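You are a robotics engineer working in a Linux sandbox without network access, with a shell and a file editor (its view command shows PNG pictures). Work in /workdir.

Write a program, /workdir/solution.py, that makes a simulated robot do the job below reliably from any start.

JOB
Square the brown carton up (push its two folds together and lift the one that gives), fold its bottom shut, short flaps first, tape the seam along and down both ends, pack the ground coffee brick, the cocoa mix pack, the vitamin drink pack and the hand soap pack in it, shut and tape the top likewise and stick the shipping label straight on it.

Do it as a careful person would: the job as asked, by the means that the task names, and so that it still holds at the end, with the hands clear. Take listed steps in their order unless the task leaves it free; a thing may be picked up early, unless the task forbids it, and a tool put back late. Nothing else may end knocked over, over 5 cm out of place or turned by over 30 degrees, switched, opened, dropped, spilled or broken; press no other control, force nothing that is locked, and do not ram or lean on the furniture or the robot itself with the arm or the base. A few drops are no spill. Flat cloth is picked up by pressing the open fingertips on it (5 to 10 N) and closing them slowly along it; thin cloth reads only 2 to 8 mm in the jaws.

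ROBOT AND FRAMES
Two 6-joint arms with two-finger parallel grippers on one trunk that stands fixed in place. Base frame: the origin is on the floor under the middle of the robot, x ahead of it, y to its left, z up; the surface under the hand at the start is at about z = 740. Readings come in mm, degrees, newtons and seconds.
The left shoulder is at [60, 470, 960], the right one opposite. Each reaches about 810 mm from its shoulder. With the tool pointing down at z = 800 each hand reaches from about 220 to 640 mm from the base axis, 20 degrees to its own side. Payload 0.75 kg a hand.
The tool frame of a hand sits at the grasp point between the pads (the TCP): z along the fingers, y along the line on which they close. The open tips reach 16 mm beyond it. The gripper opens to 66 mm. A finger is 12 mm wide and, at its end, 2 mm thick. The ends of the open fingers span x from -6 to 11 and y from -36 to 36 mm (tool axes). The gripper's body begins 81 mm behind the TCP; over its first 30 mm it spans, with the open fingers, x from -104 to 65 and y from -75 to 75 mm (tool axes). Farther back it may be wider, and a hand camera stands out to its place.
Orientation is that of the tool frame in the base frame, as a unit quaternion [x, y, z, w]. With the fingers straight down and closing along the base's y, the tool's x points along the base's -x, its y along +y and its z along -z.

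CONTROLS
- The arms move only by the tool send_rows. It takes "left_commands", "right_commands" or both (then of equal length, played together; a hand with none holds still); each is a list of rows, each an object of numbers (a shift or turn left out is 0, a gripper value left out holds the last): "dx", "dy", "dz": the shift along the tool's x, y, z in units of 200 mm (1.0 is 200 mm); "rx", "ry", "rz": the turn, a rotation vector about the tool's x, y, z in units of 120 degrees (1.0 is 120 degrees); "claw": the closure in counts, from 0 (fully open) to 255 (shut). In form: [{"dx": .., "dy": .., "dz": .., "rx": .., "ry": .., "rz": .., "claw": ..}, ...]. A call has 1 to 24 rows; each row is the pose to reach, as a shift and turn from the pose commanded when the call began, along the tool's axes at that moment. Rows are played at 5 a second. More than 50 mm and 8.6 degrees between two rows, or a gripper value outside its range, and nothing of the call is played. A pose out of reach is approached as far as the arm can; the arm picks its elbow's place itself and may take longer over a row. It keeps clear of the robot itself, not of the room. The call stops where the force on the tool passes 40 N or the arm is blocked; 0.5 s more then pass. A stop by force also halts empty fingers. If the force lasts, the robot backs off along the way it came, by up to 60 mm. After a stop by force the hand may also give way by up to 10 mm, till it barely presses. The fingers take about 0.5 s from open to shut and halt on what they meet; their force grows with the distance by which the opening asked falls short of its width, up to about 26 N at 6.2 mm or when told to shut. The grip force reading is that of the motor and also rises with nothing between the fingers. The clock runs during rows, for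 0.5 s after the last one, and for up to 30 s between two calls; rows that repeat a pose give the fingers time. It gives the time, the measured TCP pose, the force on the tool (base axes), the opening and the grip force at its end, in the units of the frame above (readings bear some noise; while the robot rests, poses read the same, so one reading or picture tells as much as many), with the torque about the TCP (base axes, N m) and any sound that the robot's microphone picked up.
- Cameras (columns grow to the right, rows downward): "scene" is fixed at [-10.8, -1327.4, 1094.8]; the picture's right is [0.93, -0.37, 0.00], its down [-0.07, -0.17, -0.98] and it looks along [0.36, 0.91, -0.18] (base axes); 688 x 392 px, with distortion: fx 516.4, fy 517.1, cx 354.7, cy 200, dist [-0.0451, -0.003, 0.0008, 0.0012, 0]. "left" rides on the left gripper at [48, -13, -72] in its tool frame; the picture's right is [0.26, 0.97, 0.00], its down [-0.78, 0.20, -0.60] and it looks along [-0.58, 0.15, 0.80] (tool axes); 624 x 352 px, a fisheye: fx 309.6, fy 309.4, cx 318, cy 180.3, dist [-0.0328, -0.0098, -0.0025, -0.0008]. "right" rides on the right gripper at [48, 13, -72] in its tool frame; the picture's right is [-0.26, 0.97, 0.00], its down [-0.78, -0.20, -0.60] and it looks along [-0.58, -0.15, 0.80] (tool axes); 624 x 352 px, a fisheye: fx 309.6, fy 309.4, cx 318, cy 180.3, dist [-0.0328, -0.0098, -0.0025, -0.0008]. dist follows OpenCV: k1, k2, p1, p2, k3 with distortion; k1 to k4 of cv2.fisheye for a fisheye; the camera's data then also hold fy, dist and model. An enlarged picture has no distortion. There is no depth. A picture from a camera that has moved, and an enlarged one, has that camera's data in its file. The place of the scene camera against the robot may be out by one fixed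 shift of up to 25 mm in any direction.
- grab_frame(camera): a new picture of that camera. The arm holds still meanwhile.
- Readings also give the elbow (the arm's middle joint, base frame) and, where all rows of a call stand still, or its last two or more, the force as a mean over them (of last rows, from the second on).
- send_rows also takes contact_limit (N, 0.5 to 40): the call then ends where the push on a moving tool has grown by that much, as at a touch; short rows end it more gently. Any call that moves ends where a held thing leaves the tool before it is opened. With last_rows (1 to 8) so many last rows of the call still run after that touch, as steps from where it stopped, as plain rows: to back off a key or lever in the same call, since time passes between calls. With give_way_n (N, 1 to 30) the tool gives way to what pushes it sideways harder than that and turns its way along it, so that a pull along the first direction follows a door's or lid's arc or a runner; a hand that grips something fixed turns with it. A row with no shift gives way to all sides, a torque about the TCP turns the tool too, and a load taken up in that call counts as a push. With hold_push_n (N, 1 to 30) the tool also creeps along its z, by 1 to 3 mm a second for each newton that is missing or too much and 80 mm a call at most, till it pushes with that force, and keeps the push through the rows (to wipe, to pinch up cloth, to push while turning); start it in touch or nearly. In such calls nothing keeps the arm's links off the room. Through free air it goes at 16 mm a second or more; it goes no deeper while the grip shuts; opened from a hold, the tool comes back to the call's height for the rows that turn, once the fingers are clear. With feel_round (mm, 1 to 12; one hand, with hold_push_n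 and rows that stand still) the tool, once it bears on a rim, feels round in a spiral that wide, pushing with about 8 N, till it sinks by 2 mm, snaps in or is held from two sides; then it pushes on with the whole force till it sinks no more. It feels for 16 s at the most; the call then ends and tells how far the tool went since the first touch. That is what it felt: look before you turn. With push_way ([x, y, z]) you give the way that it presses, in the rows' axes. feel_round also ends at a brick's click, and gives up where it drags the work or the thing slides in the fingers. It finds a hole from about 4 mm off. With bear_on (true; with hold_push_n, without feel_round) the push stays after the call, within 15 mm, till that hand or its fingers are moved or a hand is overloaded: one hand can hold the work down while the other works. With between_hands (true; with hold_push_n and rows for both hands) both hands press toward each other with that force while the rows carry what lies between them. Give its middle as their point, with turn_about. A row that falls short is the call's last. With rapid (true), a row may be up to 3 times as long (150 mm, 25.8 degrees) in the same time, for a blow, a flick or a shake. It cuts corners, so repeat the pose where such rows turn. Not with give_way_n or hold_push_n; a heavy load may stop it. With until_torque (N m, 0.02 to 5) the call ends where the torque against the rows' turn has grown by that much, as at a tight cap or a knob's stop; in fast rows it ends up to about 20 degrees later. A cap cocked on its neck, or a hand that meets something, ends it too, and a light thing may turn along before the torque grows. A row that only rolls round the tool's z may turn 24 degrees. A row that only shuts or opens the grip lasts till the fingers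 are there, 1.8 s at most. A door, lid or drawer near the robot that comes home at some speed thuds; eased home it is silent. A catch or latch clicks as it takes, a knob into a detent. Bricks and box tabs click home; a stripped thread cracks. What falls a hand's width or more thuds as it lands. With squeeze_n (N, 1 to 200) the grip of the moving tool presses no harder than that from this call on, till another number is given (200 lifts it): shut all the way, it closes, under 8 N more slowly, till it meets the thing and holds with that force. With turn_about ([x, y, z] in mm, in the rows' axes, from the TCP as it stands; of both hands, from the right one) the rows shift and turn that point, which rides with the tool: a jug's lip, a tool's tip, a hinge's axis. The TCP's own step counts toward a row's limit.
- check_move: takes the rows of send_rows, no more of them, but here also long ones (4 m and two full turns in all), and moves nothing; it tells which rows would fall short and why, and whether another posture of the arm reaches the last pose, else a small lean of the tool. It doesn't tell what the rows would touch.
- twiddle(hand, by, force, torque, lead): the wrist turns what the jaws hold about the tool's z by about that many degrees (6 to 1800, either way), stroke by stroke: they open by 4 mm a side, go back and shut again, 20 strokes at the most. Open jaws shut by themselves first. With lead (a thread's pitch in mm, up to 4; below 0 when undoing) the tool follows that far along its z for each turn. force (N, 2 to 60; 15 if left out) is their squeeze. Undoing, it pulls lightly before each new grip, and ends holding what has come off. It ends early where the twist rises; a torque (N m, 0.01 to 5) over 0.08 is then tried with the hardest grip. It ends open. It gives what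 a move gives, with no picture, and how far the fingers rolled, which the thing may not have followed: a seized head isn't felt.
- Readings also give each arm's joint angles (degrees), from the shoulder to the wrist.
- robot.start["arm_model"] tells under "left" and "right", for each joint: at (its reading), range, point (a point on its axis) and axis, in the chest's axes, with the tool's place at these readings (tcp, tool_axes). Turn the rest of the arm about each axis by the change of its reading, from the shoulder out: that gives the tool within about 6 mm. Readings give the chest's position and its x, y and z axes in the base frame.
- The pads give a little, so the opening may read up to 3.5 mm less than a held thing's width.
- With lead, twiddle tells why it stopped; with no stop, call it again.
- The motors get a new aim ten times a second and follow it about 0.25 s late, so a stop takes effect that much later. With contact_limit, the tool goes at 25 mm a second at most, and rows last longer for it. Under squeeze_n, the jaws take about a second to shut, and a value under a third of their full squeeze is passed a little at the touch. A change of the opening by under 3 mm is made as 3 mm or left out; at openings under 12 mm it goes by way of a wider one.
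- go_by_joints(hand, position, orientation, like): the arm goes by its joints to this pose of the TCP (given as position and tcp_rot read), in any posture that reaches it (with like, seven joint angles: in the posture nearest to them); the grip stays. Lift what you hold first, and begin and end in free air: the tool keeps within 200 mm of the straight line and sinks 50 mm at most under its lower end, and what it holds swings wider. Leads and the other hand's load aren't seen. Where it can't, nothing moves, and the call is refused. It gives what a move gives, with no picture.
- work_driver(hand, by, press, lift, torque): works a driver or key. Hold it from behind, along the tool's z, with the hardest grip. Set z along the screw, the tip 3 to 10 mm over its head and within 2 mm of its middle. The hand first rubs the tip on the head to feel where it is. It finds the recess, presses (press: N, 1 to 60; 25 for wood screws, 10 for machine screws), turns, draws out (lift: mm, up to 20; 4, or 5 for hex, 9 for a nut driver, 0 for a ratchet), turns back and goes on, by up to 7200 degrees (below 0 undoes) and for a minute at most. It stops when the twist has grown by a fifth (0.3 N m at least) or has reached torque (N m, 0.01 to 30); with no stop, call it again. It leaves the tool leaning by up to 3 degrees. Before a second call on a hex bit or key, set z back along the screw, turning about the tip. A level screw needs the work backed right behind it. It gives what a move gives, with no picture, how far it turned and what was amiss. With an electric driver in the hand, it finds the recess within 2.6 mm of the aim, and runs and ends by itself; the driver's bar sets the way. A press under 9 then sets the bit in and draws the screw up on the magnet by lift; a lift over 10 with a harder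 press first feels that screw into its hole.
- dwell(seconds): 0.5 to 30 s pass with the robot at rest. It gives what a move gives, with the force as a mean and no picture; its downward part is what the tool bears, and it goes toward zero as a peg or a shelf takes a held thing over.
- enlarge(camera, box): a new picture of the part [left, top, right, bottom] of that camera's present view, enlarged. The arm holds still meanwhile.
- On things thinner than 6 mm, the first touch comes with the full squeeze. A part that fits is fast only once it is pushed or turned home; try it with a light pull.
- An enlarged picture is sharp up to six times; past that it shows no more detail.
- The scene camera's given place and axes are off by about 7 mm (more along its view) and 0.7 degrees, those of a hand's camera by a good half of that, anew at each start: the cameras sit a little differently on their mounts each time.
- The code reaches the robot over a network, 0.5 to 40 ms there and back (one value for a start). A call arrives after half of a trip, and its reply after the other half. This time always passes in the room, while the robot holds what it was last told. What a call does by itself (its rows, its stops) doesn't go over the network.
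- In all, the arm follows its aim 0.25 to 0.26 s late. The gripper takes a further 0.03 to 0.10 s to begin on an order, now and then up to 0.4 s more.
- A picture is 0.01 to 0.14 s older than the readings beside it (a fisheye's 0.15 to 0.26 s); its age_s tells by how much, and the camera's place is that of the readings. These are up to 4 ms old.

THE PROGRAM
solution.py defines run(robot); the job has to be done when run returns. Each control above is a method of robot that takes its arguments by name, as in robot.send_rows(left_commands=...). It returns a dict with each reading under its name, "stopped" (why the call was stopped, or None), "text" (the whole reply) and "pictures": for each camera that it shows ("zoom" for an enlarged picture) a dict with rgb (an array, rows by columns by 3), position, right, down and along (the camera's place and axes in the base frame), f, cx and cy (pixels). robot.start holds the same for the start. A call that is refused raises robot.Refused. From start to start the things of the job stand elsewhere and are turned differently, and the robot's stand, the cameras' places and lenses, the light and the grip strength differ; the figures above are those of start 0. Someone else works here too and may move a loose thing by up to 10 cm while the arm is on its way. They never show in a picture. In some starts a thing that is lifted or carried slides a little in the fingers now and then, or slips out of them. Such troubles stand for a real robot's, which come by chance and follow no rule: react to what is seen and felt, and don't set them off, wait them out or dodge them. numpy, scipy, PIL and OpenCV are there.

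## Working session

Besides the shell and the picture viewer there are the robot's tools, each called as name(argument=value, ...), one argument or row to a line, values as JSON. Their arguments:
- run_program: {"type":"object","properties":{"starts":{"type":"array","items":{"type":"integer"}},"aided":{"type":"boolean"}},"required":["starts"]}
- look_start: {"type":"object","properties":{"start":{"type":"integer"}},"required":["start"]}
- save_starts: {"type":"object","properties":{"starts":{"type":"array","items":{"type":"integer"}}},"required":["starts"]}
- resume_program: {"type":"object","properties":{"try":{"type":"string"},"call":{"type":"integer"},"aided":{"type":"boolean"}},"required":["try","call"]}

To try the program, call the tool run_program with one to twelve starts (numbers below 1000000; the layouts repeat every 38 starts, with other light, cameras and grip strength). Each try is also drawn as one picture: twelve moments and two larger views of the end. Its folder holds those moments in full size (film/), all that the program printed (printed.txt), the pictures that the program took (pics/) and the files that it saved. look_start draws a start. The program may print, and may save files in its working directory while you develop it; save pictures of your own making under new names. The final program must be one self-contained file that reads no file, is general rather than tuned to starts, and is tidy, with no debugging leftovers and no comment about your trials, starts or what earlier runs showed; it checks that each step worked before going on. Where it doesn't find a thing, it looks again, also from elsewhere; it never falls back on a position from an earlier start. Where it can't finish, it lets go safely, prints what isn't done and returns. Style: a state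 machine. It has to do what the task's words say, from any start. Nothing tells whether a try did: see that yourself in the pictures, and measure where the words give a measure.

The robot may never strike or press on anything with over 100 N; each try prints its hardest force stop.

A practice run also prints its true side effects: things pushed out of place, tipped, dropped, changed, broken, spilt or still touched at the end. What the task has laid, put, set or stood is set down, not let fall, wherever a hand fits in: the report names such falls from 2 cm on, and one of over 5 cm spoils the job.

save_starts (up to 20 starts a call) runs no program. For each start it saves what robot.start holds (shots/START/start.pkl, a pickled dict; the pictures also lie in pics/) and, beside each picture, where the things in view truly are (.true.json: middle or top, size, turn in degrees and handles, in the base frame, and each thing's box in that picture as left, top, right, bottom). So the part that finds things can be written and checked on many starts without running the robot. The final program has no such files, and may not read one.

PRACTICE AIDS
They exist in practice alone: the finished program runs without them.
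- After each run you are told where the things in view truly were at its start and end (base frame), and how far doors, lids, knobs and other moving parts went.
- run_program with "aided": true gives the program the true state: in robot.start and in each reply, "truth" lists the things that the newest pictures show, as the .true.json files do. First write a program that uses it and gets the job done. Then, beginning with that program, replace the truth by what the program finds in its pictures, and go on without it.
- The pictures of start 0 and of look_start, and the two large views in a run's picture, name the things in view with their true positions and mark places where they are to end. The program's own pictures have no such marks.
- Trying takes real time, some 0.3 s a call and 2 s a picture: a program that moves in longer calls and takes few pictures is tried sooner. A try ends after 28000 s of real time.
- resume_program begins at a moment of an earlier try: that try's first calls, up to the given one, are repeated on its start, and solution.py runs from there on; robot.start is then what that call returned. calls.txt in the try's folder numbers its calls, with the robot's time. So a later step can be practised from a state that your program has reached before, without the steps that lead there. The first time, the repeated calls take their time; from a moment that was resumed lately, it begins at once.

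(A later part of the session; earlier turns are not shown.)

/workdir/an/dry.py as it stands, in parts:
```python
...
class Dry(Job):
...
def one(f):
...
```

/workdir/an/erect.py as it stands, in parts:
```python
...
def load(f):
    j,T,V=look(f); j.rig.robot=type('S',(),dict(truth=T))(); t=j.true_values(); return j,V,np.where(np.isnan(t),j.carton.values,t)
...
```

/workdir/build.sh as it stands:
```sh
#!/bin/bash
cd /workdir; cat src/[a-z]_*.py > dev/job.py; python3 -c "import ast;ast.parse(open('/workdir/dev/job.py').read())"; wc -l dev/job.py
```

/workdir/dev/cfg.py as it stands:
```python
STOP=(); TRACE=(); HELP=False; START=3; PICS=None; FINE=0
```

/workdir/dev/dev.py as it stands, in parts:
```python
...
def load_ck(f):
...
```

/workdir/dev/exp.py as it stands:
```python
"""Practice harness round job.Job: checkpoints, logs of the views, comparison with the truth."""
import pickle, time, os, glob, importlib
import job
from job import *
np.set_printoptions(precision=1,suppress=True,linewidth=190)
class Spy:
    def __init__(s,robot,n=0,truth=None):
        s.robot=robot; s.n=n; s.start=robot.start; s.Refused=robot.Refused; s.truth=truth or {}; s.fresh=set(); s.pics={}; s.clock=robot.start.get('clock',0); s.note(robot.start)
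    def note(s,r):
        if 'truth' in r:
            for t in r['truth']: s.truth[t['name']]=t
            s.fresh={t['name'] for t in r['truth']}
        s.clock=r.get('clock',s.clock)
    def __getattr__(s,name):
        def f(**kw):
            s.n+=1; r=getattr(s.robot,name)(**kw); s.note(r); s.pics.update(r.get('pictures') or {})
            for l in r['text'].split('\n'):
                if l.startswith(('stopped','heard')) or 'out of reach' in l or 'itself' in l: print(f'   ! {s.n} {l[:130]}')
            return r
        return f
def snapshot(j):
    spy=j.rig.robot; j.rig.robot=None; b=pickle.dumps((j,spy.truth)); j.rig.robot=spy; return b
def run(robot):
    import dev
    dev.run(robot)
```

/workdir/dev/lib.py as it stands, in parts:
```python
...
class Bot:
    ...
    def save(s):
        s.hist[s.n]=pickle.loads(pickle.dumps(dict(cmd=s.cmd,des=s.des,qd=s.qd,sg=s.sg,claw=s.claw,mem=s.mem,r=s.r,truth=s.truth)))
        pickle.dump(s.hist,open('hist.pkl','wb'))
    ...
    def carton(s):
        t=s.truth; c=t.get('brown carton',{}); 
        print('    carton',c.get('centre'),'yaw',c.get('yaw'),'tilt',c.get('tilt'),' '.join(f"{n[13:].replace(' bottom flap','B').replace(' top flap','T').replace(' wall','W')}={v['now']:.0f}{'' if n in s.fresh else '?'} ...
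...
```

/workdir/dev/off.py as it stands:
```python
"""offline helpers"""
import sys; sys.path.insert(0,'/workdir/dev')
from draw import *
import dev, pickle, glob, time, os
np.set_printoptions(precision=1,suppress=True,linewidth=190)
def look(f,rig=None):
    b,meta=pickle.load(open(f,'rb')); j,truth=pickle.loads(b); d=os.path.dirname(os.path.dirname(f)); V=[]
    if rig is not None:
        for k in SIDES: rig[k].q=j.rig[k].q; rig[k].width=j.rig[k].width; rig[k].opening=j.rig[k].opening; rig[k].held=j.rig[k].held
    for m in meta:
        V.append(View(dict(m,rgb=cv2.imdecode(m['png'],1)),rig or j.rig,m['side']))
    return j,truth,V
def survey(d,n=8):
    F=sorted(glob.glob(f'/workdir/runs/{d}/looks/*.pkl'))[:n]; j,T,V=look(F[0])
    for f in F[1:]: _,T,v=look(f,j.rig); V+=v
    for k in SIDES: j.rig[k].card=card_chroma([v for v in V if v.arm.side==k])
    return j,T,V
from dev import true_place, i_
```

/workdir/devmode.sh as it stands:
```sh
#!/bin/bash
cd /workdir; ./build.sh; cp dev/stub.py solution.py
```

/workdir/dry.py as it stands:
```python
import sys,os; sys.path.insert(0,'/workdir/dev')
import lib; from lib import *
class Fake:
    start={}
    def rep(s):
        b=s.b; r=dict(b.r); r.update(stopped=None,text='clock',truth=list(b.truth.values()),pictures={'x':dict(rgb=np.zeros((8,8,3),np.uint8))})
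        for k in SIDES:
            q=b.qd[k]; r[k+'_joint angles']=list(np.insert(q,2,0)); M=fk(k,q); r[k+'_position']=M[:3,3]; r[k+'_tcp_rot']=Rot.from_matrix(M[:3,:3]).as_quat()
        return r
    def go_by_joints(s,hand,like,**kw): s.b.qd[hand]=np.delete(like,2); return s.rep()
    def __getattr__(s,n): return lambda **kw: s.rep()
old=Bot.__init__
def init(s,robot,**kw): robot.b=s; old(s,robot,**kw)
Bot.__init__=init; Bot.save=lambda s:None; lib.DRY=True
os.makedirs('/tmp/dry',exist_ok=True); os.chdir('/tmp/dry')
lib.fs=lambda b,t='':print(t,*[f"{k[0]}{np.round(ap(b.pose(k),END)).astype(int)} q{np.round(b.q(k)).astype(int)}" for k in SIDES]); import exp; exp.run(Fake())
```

```bash
cd /workdir && cat dev/stub.py; sed -n 1,140p dev/dev.py | cut -c1-220
```

```text
import sys
sys.path.insert(0,'/workdir/dev')
def run(robot):
    import exp, contextlib, traceback
    with open('out.txt','w') as f, contextlib.redirect_stdout(f):
        try: exp.run(robot)
        except Exception: print(traceback.format_exc()[-900:])
from exp import *
import cfg
def true_place(T,t):
    if isinstance(t,Pack): a=T[t.name]; return vec(*a['centre'][:2],a['yaw'])
    if isinstance(t,Carton): a=T['brown carton']; return vec(*a['centre'][:2],a['yaw'])
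    if isinstance(t,(Feeder,Label)): a=T['shipping label']; return vec(*a['centre'][:2],a['yaw']+90)
    a=T['red tape gun']; return vec(*at(flat_pose(*a['centre'][:2],a['yaw']),[142,-51,0])[:2],a['yaw'])
def i_(v): return str(np.round(v).astype(int).tolist()).replace(' ','')
class DevRig(Rig):
    def send(s,steps,options):
        n=len(next(iter(steps.values()))); k=getattr(cfg,'FINE',0) or n
        for i in range(0,n,k):
            try: Rig.send(s,{a:b[i:i+k] for a,b in steps.items()},options)
            finally: DevRig.job.trace(steps)
class Dev(Job):
    def say(s,*a): print(f'  {s.rig.robot.n}',*a,flush=True)
    def look(s,*sides):
        spy=s.rig.robot; V=Job.look(s,*sides)
        meta=[dict(side=v.arm.side,png=cv2.imencode('.png',spy.pics[v.arm.side]['rgb'])[1],f=v.focus[0],fy=v.focus[1],cx=v.middle[0],cy=v.middle[1],dist=v.distortion[-2::-1]) for i,v in enumerate(V)]
        os.makedirs('looks',exist_ok=True); pickle.dump((snapshot(s),meta),open(f'looks/{spy.n:04d}.pkl','wb')); return V
    def measure(s,thing,views,*a,**k):
        v0=thing.values.copy(); ok=Job.measure(s,thing,views,*a,**k); T=s.rig.robot.truth; e=''
        try:
            if isinstance(thing,Held): e='err'+i_(at(thing.frame(),at(inv(thing.thing.frame()),thing.thing.middle()))-T[thing.name.replace('tape gun','red tape gun')]['centre'])
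            elif isinstance(thing,Carton) and s.carton.stance!='flat': return ok
            else: d=thing.values[:3]-true_place(T,thing); d[2]=wrap(d[2],180); e='err'+i_(d)
        except KeyError: pass
        s.say('see',thing.name[:6],('' if ok>FITS else 'BAD ')+'%d/%d'%s.support,i_(thing.values),'by',i_(thing.values-v0),e); return ok
    def true_carton(s):
        T=s.rig.robot.truth; a=T.get('brown carton')
        if not a: return ''
        o=f"T{i_(a['centre'])} yaw {a['yaw']:.0f} tilt {a['tilt']:.0f} "
        o+=' '.join(f"{n.split()[2][0]}{n.split()[3][0].upper()}{v['now']:.0f}" for n,v in sorted(T.items()) if 'now' in v and n.startswith('brown') and abs(v['now'])>.9 and ('wall' not in n or 'left' in n))
        return o
    def zoom(s,P,w=getattr(cfg,"W",80),name=None):
        spy=s.rig.robot; c=pickle.load(open(f'/workdir/shots/{cfg.START}/start.pkl','rb'))['pictures']['scene']; d=P-c['position']; z=d@c['along']
        x,y=c['cx']+c['f']*(d@c['right'])/z,c['cy']+c['f']*(d@c['down'])/z
        r=spy.robot.enlarge(camera='scene',box=[int(x-w/2),int(y-w*.4),int(x+w/2),int(y+w*.4)]); spy.n+=1
        cv2.imwrite(f'v_{name or spy.n}.png',r['pictures']['zoom']['rgb'][...,::-1])
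    def trace(s,steps):
        spy=s.rig.robot
        if s.state.name not in cfg.TRACE: return
        if cfg.PICS and (P:=cfg.PICS(s,steps)) is not None: s.zoom(P)
        F=inv(s.carton.frame() if s.carton.lies() else s.carton.mouth()); o=''
        for k in steps: a=s.rig[k]; o+=f"{k[0]}{i_(at(F@a.tool(),END))} lag{i_(F[:3,:3]@a.lag())} F{i_(F[:3,:3]@a.force)} w{a.width:.0f} "
        h=s.rig[RIGHT].held
        if h and h.name=='tape gun' and s.state.name!='TAPE_SEAM':
            t=spy.truth['red tape gun']; M=inv(s.rig[RIGHT].tool()); c,hd=at(M,t['centre']),at(M,t['handles'][0]); d=unit((c-hd)*(1,0,1))
            s.say('roller gun z %.0f tilt %d'%(t['centre'][2],t['tilt']),'pivot %.0f along %.0f depth %.0f'%(np.degrees(np.arctan2(d[2],d[0]))-30,-hd@d,hd[0]*d[2]-hd[2]*d[0]),'y %.0f %.0f'%(c[1],hd[1]),'w',s.rig[RIGHT].w
        if h and h.name=='tape gun' and RIGHT in steps:
            t=spy.truth['red tape gun']; G=h.frame(); c=at(G,[-142,51,0]); e=unit(vec(*t['centre'])-t['handles'][0]); a=unit(c-at(G,[-235,34,0]))
            R=turn_matrix(np.degrees(np.cross(a,e))); tr0=vec(*t['centre'])+R@(G[:3,3]-c)
            rl=min(np.arange(-25,25,.5),key=lambda r:abs(np.degrees(np.arccos((rot(e,r)@R@G[:3,2])[2]))-t['tilt'])+abs(r)*.02+abs(wrap(yaw_of(pose(R=rot(e,r)@R@G[:3,:3]))-t['yaw']))*.3*abs((R@G[:3,0])[:2]@(R@G[:3,0])[:2]
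            R=rot(e,rl)@R; tr=vec(*t['centre'])+R@(G[:3,3]-c)
            tv=s.true_values(); C=s.carton.moved(tv[:3]).mouth(); Ft=inv(C); ar=s.rig[RIGHT]
            s.say('roller',i_(at(F,G[:3,3])),'true',i_(at(Ft,tr)),'tilt %.0f'%np.degrees(np.arctan2(-(R@G[:3,0])[2],(Ft[:3,:3]@R@G[:3,0])[0])),'lag',i_(F[:3,:3]@ar.lag()),'w%.1f'%ar.width,'roll',rl,'axis',i_(57*(Ft[:3,:3
        if s.state.name=='STOW_PACK':
            h=s.rig[LEFT].held
            if not h: return
            t=spy.truth[h.name]; tv=s.true_values(); C=s.carton.moved(tv[:3]).frame(); a=s.rig[LEFT]
            s.say('pack',i_(at(inv(s.carton.frame()),h.middle())),'true',i_(at(inv(C),t['centre'])),'tilt',t['tilt'],'yaw',int(wrap(t['yaw']-tv[2],180)),'lag',i_(a.lag()),'F',i_(a.force),'box',i_(tv)); return
        if 'LABEL' in s.state.name:
            t=spy.truth['shipping label']; tv=s.true_values(); L=s.carton.moved(tv[:3]).label_place()
            s.say(o,'label',i_(at(inv(L),t['centre'])),'yaw %.0f tilt %.0f'%(wrap(t['yaw']+90-tv[2],180),t['tilt']),i_(np.array(t['foot_top_z'])-L[2,3]),'box',i_(tv[:3])); return
        s.say(o,s.true_carton())
    def step(s):
        DevRig.job=s; s.rig.__class__=DevRig
        spy=s.rig.robot; os.makedirs('ck',exist_ok=True); open(f'ck/{spy.n:04d}_{s.state.name}_t{spy.clock:.0f}.pkl','wb').write(snapshot(s))
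        print(f'{spy.n} t={spy.clock:.0f} {s.state.name}',flush=True)
        if s.state.name in cfg.STOP and spy.n!=s.first: raise SystemError('stop')
        return Job.step(s)
    def true_values(s):
        T=s.rig.robot.truth; a=T['brown carton']; c=s.carton; th=T['brown carton left wall']['now']
        if c.lies(): return np.r_[a['centre'][:2],a['yaw'],th,0,0,0,0]
        end='top' if c.stance=='upright' else 'bottom'; yaw=wrap(a['yaw'],180); th=180-th if end=='top' else th; sn,cs=sincos(th)
        mid=vec(*a['centre'])-rot(Z,yaw)@vec(75*cs,75*sn+1.8,0); names=('right','left','front','back') if end=='top' else ('left','right','front','back')
        return np.r_[mid[:2],yaw,th,[T.get(f'brown carton {n} {end} flap',{'now':np.nan})['now'] for n in names]]
    def inspect(s,*guesses):
        Job.inspect(s,*guesses); t=s.true_values(); e=np.nan_to_num(s.carton.values-t); e[2]=wrap(e[2],180)
        s.say('insp %.2f'%s.share,s.carton.stance[:5],i_(s.carton.values),'err',i_(e),'' if s.rig.robot.truth['brown carton']['tilt'] in (0,90) else 'tilt %s'%s.rig.robot.truth['brown carton']['tilt'])
def load_ck(f):
    j,truth=pickle.load(open(f,'rb'))
    nm=f.split('/')[-1][5:].split('_t')[0]
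    if '/ck/' in f and nm in State.__members__: j.state=State[nm]
    class R: start=pickle.load(open('/workdir/shots/0/start.pkl','rb'))
    n=Job(R)
    for a,b in [(j,n),(j.rig,n.rig)]+list(zip(j.things(),n.things()))+[(j.rig[k],n.rig[k]) for k in SIDES]:
        for k,v in b.__dict__.items(): a.__dict__.setdefault(k,v)
    if j.packing_spot is None and j.closing_spot is not None:
        keep=j.closing_spot,j.squaring_spot; j.choose_spots(); j.closing_spot,j.squaring_spot=keep
    return j,truth
def run(robot):
    if robot.start.get('clock',0)>0:
        def d(f):
            if abs(int(f.split('_t')[-1][:-4])-robot.start['clock'])>4: return 1e9
            j=pickle.load(open(f,'rb'))[0]; return round(sum(norm(j.rig[k].reported[:3,3]-robot.start[k+'_position']) for k in SIDES),1) if 'left_position' in robot.start else 0
        f=min(sorted(glob.glob('/workdir/runs/*/ck/*'),reverse=True),key=d); j,truth=load_ck(f); print(d(f),end=' ')
        if d(f)>8: raise Exception('no checkpoint')
        print('from',f); j.rig.robot=Spy(robot,int(f.split('/')[-1][:4]),truth); j.visits.clear()
    else: j=Dev(Spy(robot))
    j.first=j.rig.robot.n
    try: j.run()
    except SystemError: pass
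import trial
if hasattr(trial,'patch'): trial.patch(Dev)
def halt(*a,**k): raise SystemError('halt')
for n in getattr(cfg,'HALT',()): setattr(Dev,n,halt)
```

```bash
cd /workdir && echo "STOP=('MAKE_ROOM',); TRACE=(); HELP=False; START=35; PICS=None; FINE=0" > dev/cfg.py && ./devmode.sh
```

```text
3022 dev/job.py
```

run_program(
  starts=[35],
  aided=true,
)

```text
start 35: the program ran to its end; ended at 87 s after 40 calls; force stops 0; side effects: none; picture: runs/144_start35/film.png
truly, at the start (base frame, mm): brown carton middle [455.0, -292.0, 742.0], turned -87.0 degrees; ground coffee brick middle [360.0, -83.0, 760.0], turned 84.0 degrees; brown carton inside top [410.0, -294.0, 818.0], turned -87.0 degrees; cocoa mix pack middle [321.0, 43.0, 758.0], turned 101.0 degrees; vitamin drink pack middle [511.0, 143.0, 755.0], turned -38.0 degrees; hand soap pack middle [484.0, -10.0, 755.0], turned -151.0 degrees; shipping label middle [660.0, -139.0, 815.0], turned -92.0 degrees; brown carton back bottom flap middle [374.0, -446.0, 751.0], turned to 0.0 degrees (shut 90.0, open 0.0); brown carton front bottom flap middle [366.0, -296.0, 742.0], turned to 0.0 degrees (shut 90.0, open 0.0); brown carton left bottom flap middle [368.0, -261.0, 748.0], turned to 0.0 degrees (shut 90.0, open 0.0); brown carton back wall middle [463.0, -442.0, 751.0], turned to 178.0 degrees (shut 90.0, open 0.0); brown carton left wall middle [453.0, -257.0, 748.0], turned to 2.0 degrees (shut 90.0, open 0.0); brown carton right bottom flap middle [380.0, -481.0, 744.0], turned to -0.0 degrees (shut 90.0, open 0.0); brown carton right wall middle [464.0, -477.0, 744.0], turned to 2.0 degrees (shut 90.0, open 0.0); brown carton back top flap middle [551.0,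 -437.0, 751.0], turned to 0.0 degrees (shut 90.0, open 0.0); brown carton front top flap middle [544.0, -287.0, 742.0], turned to 0.0 degrees (shut 90.0, open 0.0)
truly, at the end (base frame, mm): brown carton middle [455.0, -292.0, 742.0], turned -87.0 degrees; ground coffee brick middle [360.0, -83.0, 760.0], turned 84.0 degrees; brown carton inside top [410.0, -294.0, 818.0], turned -87.0 degrees; cocoa mix pack middle [321.0, 43.0, 758.0], turned 101.0 degrees; vitamin drink pack middle [511.0, 143.0, 755.0], turned -38.0 degrees; hand soap pack middle [484.0, -10.0, 755.0], turned -151.0 degrees; shipping label middle [660.0, -139.0, 815.0], turned -92.0 degrees; brown carton back wall middle [463.0, -442.0, 751.0], turned to 178.0 degrees (shut 90.0, open 0.0); brown carton back bottom flap middle [374.0, -446.0, 751.0], turned to 0.0 degrees (shut 90.0, open 0.0); brown carton right wall middle [464.0, -477.0, 744.0], turned to 2.0 degrees (shut 90.0, open 0.0); brown carton right bottom flap middle [380.0, -481.0, 744.0], turned to -0.0 degrees (shut 90.0, open 0.0); brown carton back top flap middle [551.0, -437.0, 751.0], turned to 0.0 degrees (shut 90.0, open 0.0); brown carton front bottom flap middle [366.0, -296.0, 742.0], turned to 0.0 degrees (shut 90.0, open 0.0); brown carton left wall middle [453.0, -257.0, 748.0], turned to 2.0 degrees (shut 90.0, open 0.0); brown carton left bottom flap middle [368.0, -261.0, 748.0], turned to 0.0 degrees (shut 90.0, open 0.0); brown carton right top flap middle [549.0, -472.0, 744.0], turned to -0.0 degrees (shut 90.0, open 0.0)
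truly, parts that move: brown carton back bottom flap turns from 90 (shut) to 0 (open) degrees: 0 at the start, 0 to 0 on the way, 0 at the end; brown carton front bottom flap turns from 90 (shut) to 0 (open) degrees: 0 at the start, 0 to 0 on the way, 0 at the end; brown carton left bottom flap turns from 90 (shut) to 0 (open) degrees: 0 at the start, 0 to 0 on the way, 0 at the end; brown carton back wall turns from 90 (shut) to 0 (open) degrees: 178 at the start, 178 to 178 on the way, 178 at the end; brown carton left wall turns from 90 (shut) to 0 (open) degrees: 2 at the start, 2 to 2 on the way, 2 at the end; brown carton right bottom flap turns from 90 (shut) to 0 (open) degrees: -0 at the start, -0 to -0 on the way, -0 at the end; brown carton right wall turns from 90 (shut) to 0 (open) degrees: 2 at the start, 2 to 2 on the way, 2 at the end; brown carton back top flap turns from 90 (shut) to 0 (open) degrees: 0 at the start, 0 to 0 on the way, 0 at the end
```

```bash
cd /workdir && cat runs/144_start35/out.txt | tail; cat > an/d35.py <<'E'
import sys; sys.path.insert(0,'/workdir/an'); sys.path.insert(0,'/workdir/dev')
from dry import *
f=glob.glob('runs/144_start35/ck/*MAKE_ROOM*')[0]
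j,T=dev.load_ck(f); print('edges',j.near_edge,j.left_edge,'feeder',i_(j.feeder.values),'leaflet',[ (i_(b[0][:3,3]),i_(b[1])) for b in j.leaflet])
_step=Dry.step
def step(s):
    if s.state.name in ('SLIDE_CARTON','FETCH_PACK','CLEAR_WAY'): print(s.state.name,i_(s.carton.values[:3]),[i_(p.values) for p in s.packs])
    return _step(s)
Dry.step=step
print(one(f))
E
python3 an/d35.py
```

```text
0 t=0 LOOK_ROUND
  39 see tape g 53/65 [704,-699,2] by [0,6,2] err[-7,4,0]
40 t=87 MAKE_ROOM
edges 272.0 276.0 feeder [648,-134,-2] leaflet [('[890,-692,858]', '[75,50,165]'), ('[882,-608,858]', '[75,50,165]'), ('[882,-524,858]', '[75,50,165]'), ('[878,-440,858]', '[75,50,165]'), ('[874,-356,858]', '[75,50,165]'), ('[870,-272,858]', '[75,50,165]'), ('[770,-104,858]', '[75,50,165]')]
144_start35 cpu34 t703 sq[365,-125,-90] cl[375,-65,-18] pk[380,60,-10] room6 slide2 pack5 way0 MAKE_ROOM.l:r576
    SLIDE_CARTON [446,-289,-87] ['[637,105,150]', '[622,225,-180]', '[517,225,180]', '[412,240,0]']
    SLIDE_CARTON [361,-125,-87] ['[637,105,150]', '[622,225,-180]', '[517,225,180]', '[412,240,0]']
       slide 0 0
       refit [0. 0.]
    FETCH_PACK [380,60,-10] ['[637,105,150]', '[622,225,-180]', '[517,225,180]', '[412,240,0]']
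    FETCH_PACK: no hand can get at the ground coffee brick
    Not done: packing the ground coffee brick, packing the cocoa mix pack, packing the vitamin drink pack, packing the hand soap pack, taping the top, sticking the label on
```

```bash
cd /workdir && python3 - <<'E'
import glob,json,numpy as np
from PIL import Image, ImageDraw
F=sorted(glob.glob('runs/143_start131/pics/*.json'),key=lambda f:int(f.split('/')[-1].split('_')[0]))
out=[]
for f in F:
    j=json.load(open(f)); n=int(f.split('/')[-1].split('_')[0])
    if 'position' in j and 330<n<520: print(f.split('/')[-1][:-5],np.round(j['position']).astype(int),np.round(j['along'],2))
E
awk '$2>560 && $2<700' runs/143_start131/calls.txt | awk '{printf "%s:%s:%s ",$1,$2,substr($4,1,4)}'
```

```text
345_right [ 307 -275 1187] [ 0.21  0.46 -0.86]
348_right [ 232 -158 1218] [ 0.43  0.16 -0.89]
359_right [ 298 -278 1184] [ 0.32  0.66 -0.68]
362_right [ 225 -160 1214] [ 0.42  0.15 -0.89]
373_right [ 315 -232 1212] [ 0.29  0.56 -0.77]
376_right [ 205 -118 1213] [ 0.6  -0.03 -0.8 ]
402_right [ 317 -231 1200] [ 0.17  0.34 -0.93]
405_right [ 225 -158 1204] [ 0.42  0.16 -0.89]
408_right [ 448 -556  994] [ 0.04 -0.03 -1.  ]
411_right [ 337 -534 1069] [ 0.19 -0.16 -0.97]
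414_right [ 437 -456 1054] [ 0.05 -0.01 -1.  ]
418_right [ 443 -652 1050] [ 0.04 -0.03 -1.  ]
421_right [ 332 -555 1051] [ 0.05 -0.01 -1.  ]
424_right [ 458 -597  887] [-0.17  0.13 -0.98]
441_right [ 454 -564  996] [ 0.06 -0.03 -1.  ]
444_right [ 340 -546 1078] [ 0.21 -0.15 -0.97]
447_right [ 362 -468 1032] [ 0.38 -0.01 -0.93]
450_right [ 296 -280 1173] [ 0.19  0.48 -0.86]
453_right [ 210 -161 1204] [ 0.41  0.18 -0.89]
471_right [ 311 -237 1202] [ 0.16  0.35 -0.92]
474_right [ 213 -165 1204] [ 0.42  0.17 -0.89]
477_right [ 455 -571  997] [ 0.06 -0.03 -1.  ]
481_right [ 342 -552 1076] [ 0.21 -0.16 -0.97]
484_right [ 476 -625  888] [-0.19  0.1  -0.98]
490_right [ 499 -608  845] [-0.18  0.1  -0.98]
493_right [ 502 -609 1033] [-0.18  0.1  -0.98]
495_left [205  -9 960] [ 0.83 -0.49 -0.24]
500_right [ 455 -176 1145] [0.45 0.89 0.  ]
503_left [205  -9 960] [ 0.83 -0.5  -0.24]
506_left [205  -9 960] [ 0.83 -0.5  -0.24]
517_left [205  -9 960] [ 0.83 -0.5  -0.24]
346:566.5:send 347:567.4:send 348:571.8:send 349:573.5:send 350:574.8:send 351:576.6:send 352:581.3:send 353:582.2:send 354:584.4:send 355:586.5:send 356:589.9:send 357:590.9:dwel 358:590.9:grab 359:592.4:send 360:593.4:dwel 361:593.4:grab 362:598.4:send 363:599.4:dwel 364:599.4:grab 365:603.1:send 366:604.1:dwel 367:604.2:grab 368:607.9:send 369:608.9:dwel 370:608.9:grab 371:613.9:send 372:614.9:dwel 373:614.9:grab 374:619.5:send 375:620.5:dwel 376:620.5:grab 377:623.5:send 378:624.5:dwel 379:624.5:grab 380:625.6:send 381:626.3:send 382:627.1:send 383:628.1:send 384:629.3:send 385:630.4:send 386:632.7:send 387:633.9:send 388:636.2:send 389:637.0:go_b 390:637.7:go_b 391:641.1:send 392:646.4:send 393:651.1:send 394:652.1:dwel 395:652.1:grab 396:655.9:send 397:656.9:dwel 398:656.9:grab 399:660.8:send 400:661.8:dwel 401:661.8:grab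 402:666.4:send 403:667.4:dwel 404:667.4:grab 405:669.0:send 406:670.0:dwel 407:670.0:grab 408:673.1:send 409:677.2:send 410:679.5:send 411:680.5:send 412:681.5:send 413:684.7:send 414:687.1:send 415:688.1:send 416:688.8:send 417:690.5:send 418:695.3:send 419:696.2:send 420:698.4:send 
```

```bash
cd /workdir && python3 - <<'E'
from PIL import Image, ImageDraw
N=['408_right','411_right','414_right','418_right','421_right','424_right','441_right','444_right','447_right','477_right','481_right','484_right']
im=Image.new('RGB',(3*624,4*352))
for i,n in enumerate(N):
    a=Image.open(f'runs/143_start131/pics/{n}.png').convert('RGB'); ImageDraw.Draw(a).text((3,3),n,fill=(0,255,0)); im.paste(a,((i%3)*624,(i//3)*352))
im.resize((1560,1173)).save('pics/g131.png')
E
sed -n 144,185p src/b_things.py; grep -n "def roll_shows" -A12 src/d_sight.py;  grep -n "def find" -A32 src/d_sight.py; grep -n "def tint\|def colour\|TINTS\|GLARE" src/*.py
```

```text
        super().__init__(0, 0, 0)
        self.marks = None   # how its handle showed when the jaws had shut on it

    @property
    def top(self):
        return TABLE + (29 if self.stance == "on edge" else 52)

    def frame(self, values=None):
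        return super().frame(values) @ self.STANCES[self.stance]

    def parts(self, values):
        M = self.frame(values)
        roll, hub = M @ self.ROLL, (-24, -22) if self.stance == "overturned" else (22, 24)
        disc, handle = (None, (12, 31)) if self.stance == "on edge" else ("disc", (22, 16))
        return [part(roll, span(76), span(76), hub, disc, self.tint),
                part(M @ pose((-229, 33.5, 0)), span(128), span(handle[0]), span(handle[1]), "solid", self.tint),
                part(roll, span(100), span(100), span(44)),
                part(M, (-50, 11), (-11, 30), span(56)),
                part(M, (-187, -60), (17, 78), (-30, -22))]

    def guises(self, unlikely):
        return [self.changed(self.values, stance) for stance in self.STANCES if unlikely or stance != "on edge"]

    def reversed(self):
        """The gun with its head at the other end of its handle."""
        handle = self.parts(self.values)[1].place[:2, 3]
        return self.changed(np.r_[2 * handle - self.values[:2], wrap(self.values[2] + 180)])


class Carton(Thing):
    """The carton. Its values: x, y, yaw, the angle between its walls, and the inward angles of the four upper flaps.

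    Lying, its frame is under the front wall's middle, with x toward the fold that gives and y toward the top
    flaps. Standing, it is under the carton's middle, with x along the seam, away from the robot.
    """

    name, tint, top, period, grasp = "carton", "card", TABLE + 10, 180, (0.8, 8)
    LENGTH, WIDTH, HEIGHT, FLAP, BOARD, FLOOR = 220, 150, 101, 76, 3.6, 7.6
    WALL, FAR, NEAR, LEFT_FLAP, RIGHT_FLAP = 3, 4, 5, 6, 7
    LONG_FLAP = {LEFT: LEFT_FLAP, RIGHT: RIGHT_FLAP}

    def __init__(self):
409:def roll_shows(gun, view):
410-    """Whether the gun's roll shows where it should: its red hub beside the handle, or, on edge, its tape on top."""
411-    if gun.stance == "on edge":
412-        top = [rot(Z, angle) @ vec(0, 50, across) for angle in range(-30, 71, 20) for across in (-10, 10)]
413-        top = at(gun.frame() @ Gun.ROLL, top)
414-        shares = sample(view.tint("tape"), view.project(top))[view.sees(top)]
415-        return len(shares) > 3 and shares.mean() > 0.8
416-    rim = at(gun.parts(gun.values)[0].place, [(along, 28, 0) for along in (-12, 0, 12)])
417-    return sample(view.tint("red"), view.project(rim)).max() > 0.6
418-
419-
420-def handle_marks(view):
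421-    """How far aside of the camera the outer edge of the held gun's red handle shows, and how far ahead its end."""
325:def find(thing, views, area, taken=()):
326-    """Puts the thing where its footprint best matches the views from above. Returns the match, up to 1.
327-
328-    Its middle is not looked for in the boxes that are taken.
329-    """
330-    shares, count = top_view(views, thing.tint, thing.top, area)
331-    shares *= np.minimum(count, 2) / min(2, len(views))
332-    allowed = np.all([distances(cells_of(area, TABLE + 10), *b) > 0 for b in taken], 0)
333-    parts = sorted(thing.parts(np.r_[0, 0, 0, thing.values[3:]]), key=lambda p: p.place[2, 3] + p.half[2])
334-    corners = skin([(p.place, p.half) for p in parts if p.kind], 500)
335-    middle = np.r_[(corners.min(0) + corners.max(0))[:2] / 2, 0]
336-    cells = int(np.linalg.norm((corners - middle)[:, :2], axis=1).max() / area.step) + 6
337-    grid = cells_of(Area(*[np.arange(-cells, cells + 1) * area.step] * 2, area.step), 0)
338-    best = -1
339-    for yaw in range(0, thing.period, 5):
340-        inside = np.zeros(grid.shape[:2], np.uint8)
341-        for p in parts:
342-            local = (grid @ rot(Z, yaw) + middle + p.place[2, 3] * Z - p.place[:3, 3]) @ p.place[:3, :3]
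343-            disc = np.hypot(local[..., 0], local[..., 1]) < p.half[0]
344-            inside[disc if p.kind == "disc" else (np.abs(local) < p.half + 1).all(-1)] = bool(p.kind)
345-        ring = cv2.dilate(inside, np.ones((9, 9))) - inside
346-        template = inside / inside.sum() - 0.8 * ring / ring.sum()
347-        match = np.where(allowed, cv2.filter2D(shares, -1, template, borderType=cv2.BORDER_CONSTANT), -1)
348-        if match.max() > best:
349-            best = match.max()
350-            i, j = np.unravel_index(match.argmax(), match.shape)
351-            thing.values = np.r_[vec(area.x[i], area.y[j]) - (rot(Z, yaw) @ middle)[:2], yaw, thing.values[3:]]
352-    return best
353-
354-
355-def glimpse(thing, views, taken):
356-    """The place on the table, outside of the boxes that are taken, at which most of the thing's tint has shown."""
357-    cells = cells_of(WHOLE_TABLE, TABLE + 10)
src/d_sight.py:7:GLARE = 248     # from this level of green on, a pixel is too bright to tell card from other things
src/d_sight.py:32:def tint_map(rgb, card, tint):
src/d_sight.py:123:    def tint(self, name):
src/d_sight.py:391:        telling = view.sees(points, screens) & (sample(view.rgb, pixels)[:, 1] < GLARE)
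```

View /workdir/pics/g131.png

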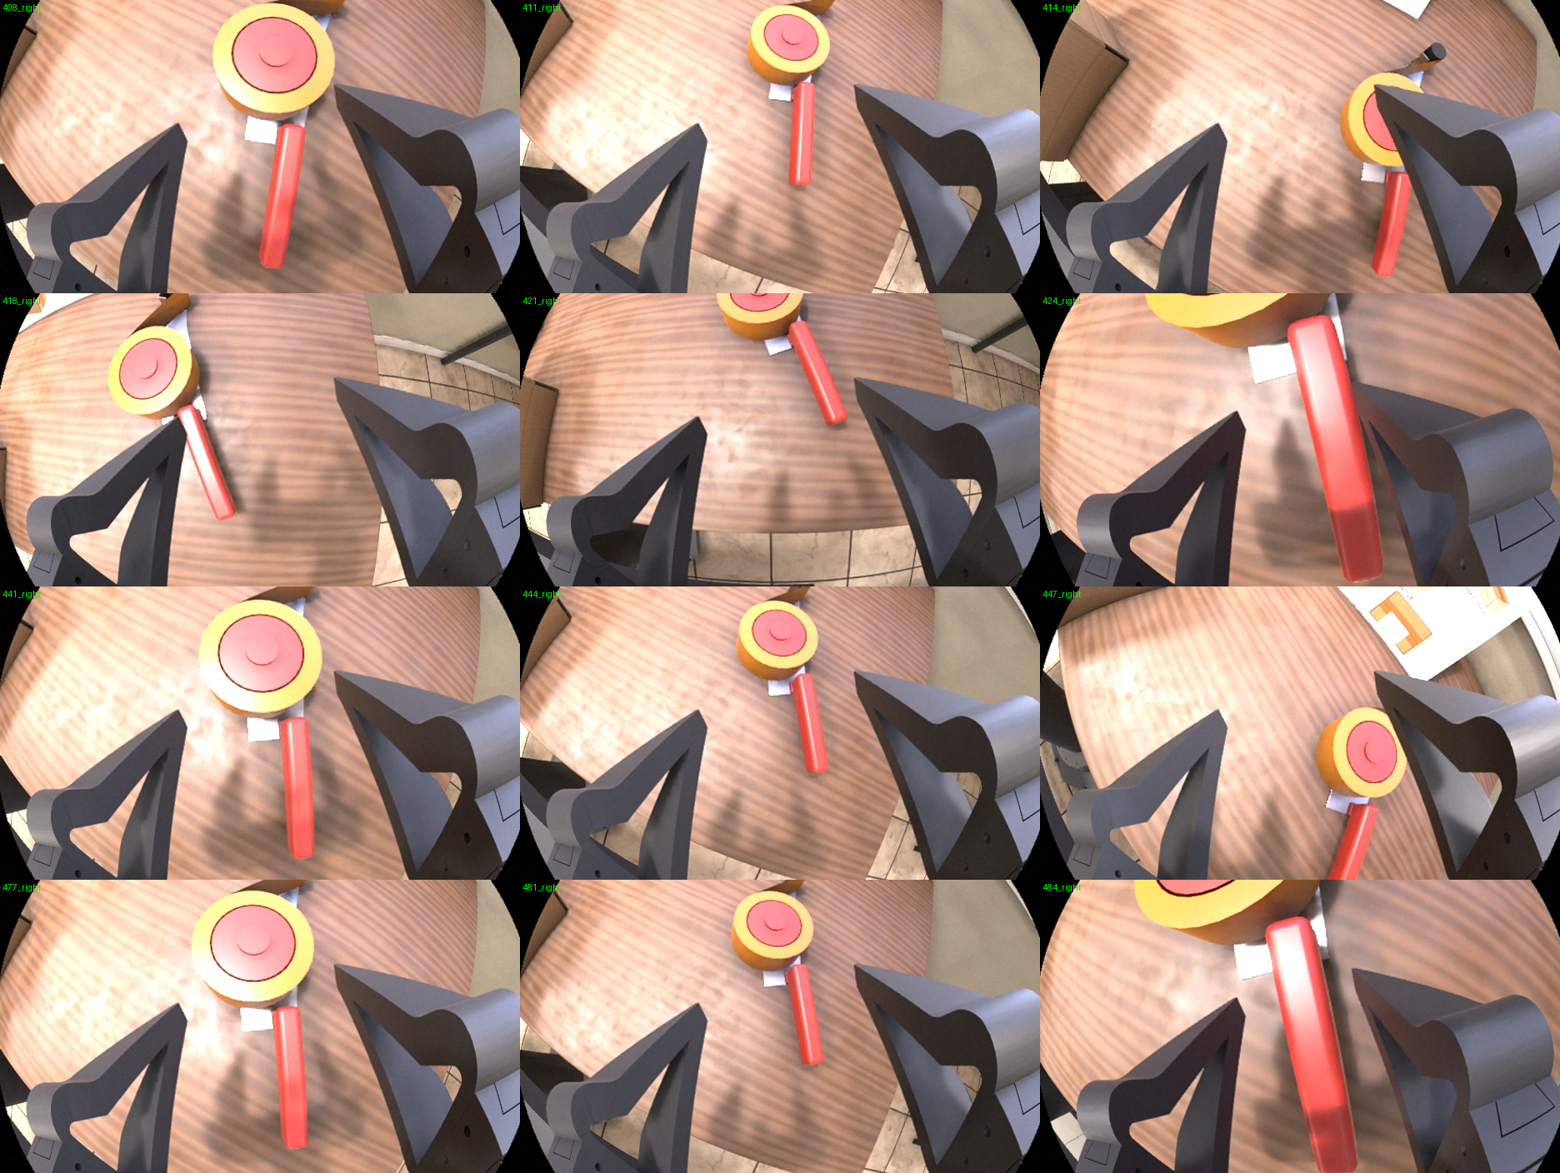

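```bash
cd /workdir && sed -n 1,75p src/d_sight.py; sed -n 105,130p src/d_sight.py; python3 - <<'E'
from PIL import Image; import numpy as np
for n,P in (('408',{'hub':[(330,40),(300,70),(355,70)],'handle':[(342,200),(335,260),(346,170)],'table':[(150,80),(240,150),(480,60),(290,250),(390,220)]}),('477',{'hub':[(305,45),(275,80),(335,80)],'handle':[(350,200),(352,280)],'table':[(150,80),(240,170),(480,60),(290,250)]}),('424',{'handle':[(330,60),(345,130),(365,220),(380,310)],'table':[(200,80),(270,130),(480,60),(290,250)]})):
    a=np.array(Image.open(f'runs/143_start131/pics/{n}_right.png').convert('RGB')).astype(int)
    print(n,{k:[a[y-1:y+2,x-1:x+2].mean((0,1)).round().astype(int).tolist() for x,y in v] for k,v in P.items()})
E
```

```text
# ---------------------------------------------------------------------------------------------
# Measuring in pictures
# ---------------------------------------------------------------------------------------------

GLARE = 248     # from this level of green on, a pixel is too bright to tell card from other things


def above(value, limit, softness):
    return np.clip(0.5 + (value - limit) / softness, 0, 1)


def chroma(rgb):
    logs = np.log(rgb + 4)
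    return logs[..., 0] - logs[..., 1], logs[..., 1] - logs[..., 2]


def card_chroma(views, carton=None):
    """The carton's colour as one camera shows it: the densest bright tan in its pictures, or on the flat carton."""
    rgb = np.concatenate([view.rgb.reshape(-1, 3) for view in views])
    if carton:
        points = at(carton.frame(), list(itertools.product(range(-100, 251, 5), range(-115, 116, 5), [10])))
        rgb = np.concatenate([sample(view.rgb, view.project(points[view.sees(points)])) for view in views])
    rgb = rgb[(rgb[:, 0] > 110) & (rgb[:, 0] < 248)]
    tans = (0.13, 0.33), (0.26, 0.44)
    counts, a_bins, b_bins = np.histogram2d(*chroma(rgb), (40, 36), tans, weights=rgb[:, 1] ** 2)
    i, j = np.unravel_index(cv2.GaussianBlur(counts, (0, 0), 1.5).argmax(), counts.shape)
    return (a_bins[i] + 0.0025, b_bins[j] + 0.0025) if counts.any() else views[0].arm.card


def tint_map(rgb, card, tint):
    """How much each pixel has the named colour, 0 to 1. Colours are told relative to the carton's."""
    a, b = chroma(rgb)
    burnt = rgb.min(2) > 235
    a, b, light = np.where(burnt, -0.21, a - card[0]), np.where(burnt, -0.31, b - card[1]), rgb.max(2)
    redness = a - 0.75 * b
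    border = 0.2 * b + 0.17 - 0.22 * above(rgb[..., 0], 243, 10)    # of yellow and orange; glare cuts the red off
    tests = {
        "card": lambda: (above(0.06, redness, 0.04), above(b, -0.11, 0.05), above(0.2, b, 0.1), above(a, -0.26, 0.1)),
        "wood": lambda: (above(redness, 0.06, 0.04), above(0.32, redness, 0.1),
                         above(0.22, b, 0.1), above(b, -0.3, 0.1)),
        "yellow": lambda: (above(-0.15, redness, 0.06), above(b, 0.1, 0.1),
                           above(border, a, 0.05), above(a, -0.28, 0.08)),
        "orange": lambda: (above(b, 0.11, 0.06), above(a, border, 0.05), above(b + 0.22, a, 0.1)),
        "tape": lambda: (above(b, 0.11, 0.06), above(a, 0.2 * b - 0.05, 0.05), above(b + 0.15, a, 0.1)),
        "purple": lambda: (above(-0.5, b, 0.15), above(redness, 0.33, 0.1)),
        "green": lambda: (above(-0.36, a, 0.15), above(b, -0.3, 0.1)),
        "red": lambda: (above(redness, 0.5, 0.2), above(0.25, b, 0.1), above(b, -0.5, 0.1)),
        "white": lambda: (above(-0.19, b, 0.06), above(-0.12, a, 0.06), above(a, -0.36, 0.06), above(light, 160, 40)),
    }[tint]()
    result = np.prod(tests + (above(light, 30, 20),), axis=0).astype(np.float32)
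    return result if tint in ("card", "wood", "red") else without_lettering(result)


def without_lettering(shares):
    """Fills each patch of a tint up to its convex hull."""
    mask = cv2.morphologyEx((shares > 0.5).astype(np.uint8), cv2.MORPH_OPEN, np.ones((3, 3)))
    mask = cv2.morphologyEx(mask, cv2.MORPH_CLOSE, cv2.getStructuringElement(cv2.MORPH_ELLIPSE, (9, 9)))
    filled = np.zeros_like(shares)
    for patch in cv2.findContours(mask, cv2.RETR_EXTERNAL, cv2.CHAIN_APPROX_SIMPLE)[0]:
        cv2.fillConvexPoly(filled, cv2.convexHull(patch), 1)
    return np.maximum(shares, cv2.erode(filled, np.ones((3, 3))))


def sample(image, pixels):
    """The image's values at the pixels (columns, rows); zero outside of it."""
    shape, count = pixels.shape[:-1], pixels.size // 2
    grid = np.zeros((-(-max(count, 1) // 1000) * 1000, 2), np.float32)
    grid[:count] = np.clip(pixels.reshape(-1, 2), -9, 9999)
    values = cv2.remap(image, grid.reshape(-1, 1000, 2), None, cv2.INTER_LINEAR)
    return values.reshape(-1, *image.shape[2:])[:count].reshape(shape + image.shape[2:])


class View:
        radius = np.linalg.norm(flat, axis=-1) + 1e-9
        angle = np.minimum(radius, 1.2)
        for _ in range(8):
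            angle = np.minimum(radius / np.polyval(self.distortion, angle**2), 1.4)
        local = np.concatenate([flat * (np.sin(angle) / radius)[..., None], np.cos(angle)[..., None]], -1)
        return local @ self.camera()[:3, :3].T

    def free_pixels(self, rig):
        """1 where the picture shows neither the robot nor the lens's rim."""
        height, width = self.rgb.shape[:2]
        grid = np.stack(np.meshgrid(np.arange(2, width, 4), np.arange(2, height, 4)), -1).astype(float)
        opening = max(self.arm.width, 0)
        screens = finger_boxes(self.arm.tool(), opening, 2) + rig[other(self.arm.side)].own_boxes()
        covered = hidden(self.eye(), self.eye() + 500 * self.rays(grid).reshape(-1, 3), screens).reshape(grid.shape[:2])
        covered |= np.linalg.norm(grid - self.middle, axis=-1) > 303
        covered = cv2.dilate(covered.astype(np.uint8), np.ones((3, 3)))
        return cv2.resize(1 - covered, (width, height), interpolation=cv2.INTER_NEAREST).astype(np.float32)

    def tint(self, name):
        if name not in self.tints:
            self.tints[name] = tint_map(self.rgb, self.arm.card, name)
        return self.tints[name]

    def contrast(self):
        """How sharply the picture changes at each pixel, 0 to 1."""
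        if "contrast" not in self.tints:
408 {'hub': [[253, 152, 158], [255, 180, 180], [255, 142, 148]], 'handle': [[252, 151, 145], [254, 110, 103], [251, 158, 155]], 'table': [[254, 223, 200], [254, 234, 214], [188, 147, 136], [166, 129, 114], [130, 99, 85]]}
477 {'hub': [[254, 176, 182], [255, 214, 213], [255, 171, 175]], 'handle': [[255, 157, 152], [255, 110, 103]], 'table': [[252, 222, 196], [254, 250, 230], [201, 154, 145], [180, 138, 118]]}
424 {'handle': [[254, 201, 199], [255, 208, 206], [255, 121, 116], [153, 57, 54]], 'table': [[224, 188, 174], [242, 209, 196], [211, 161, 141], [141, 112, 101]]}
```

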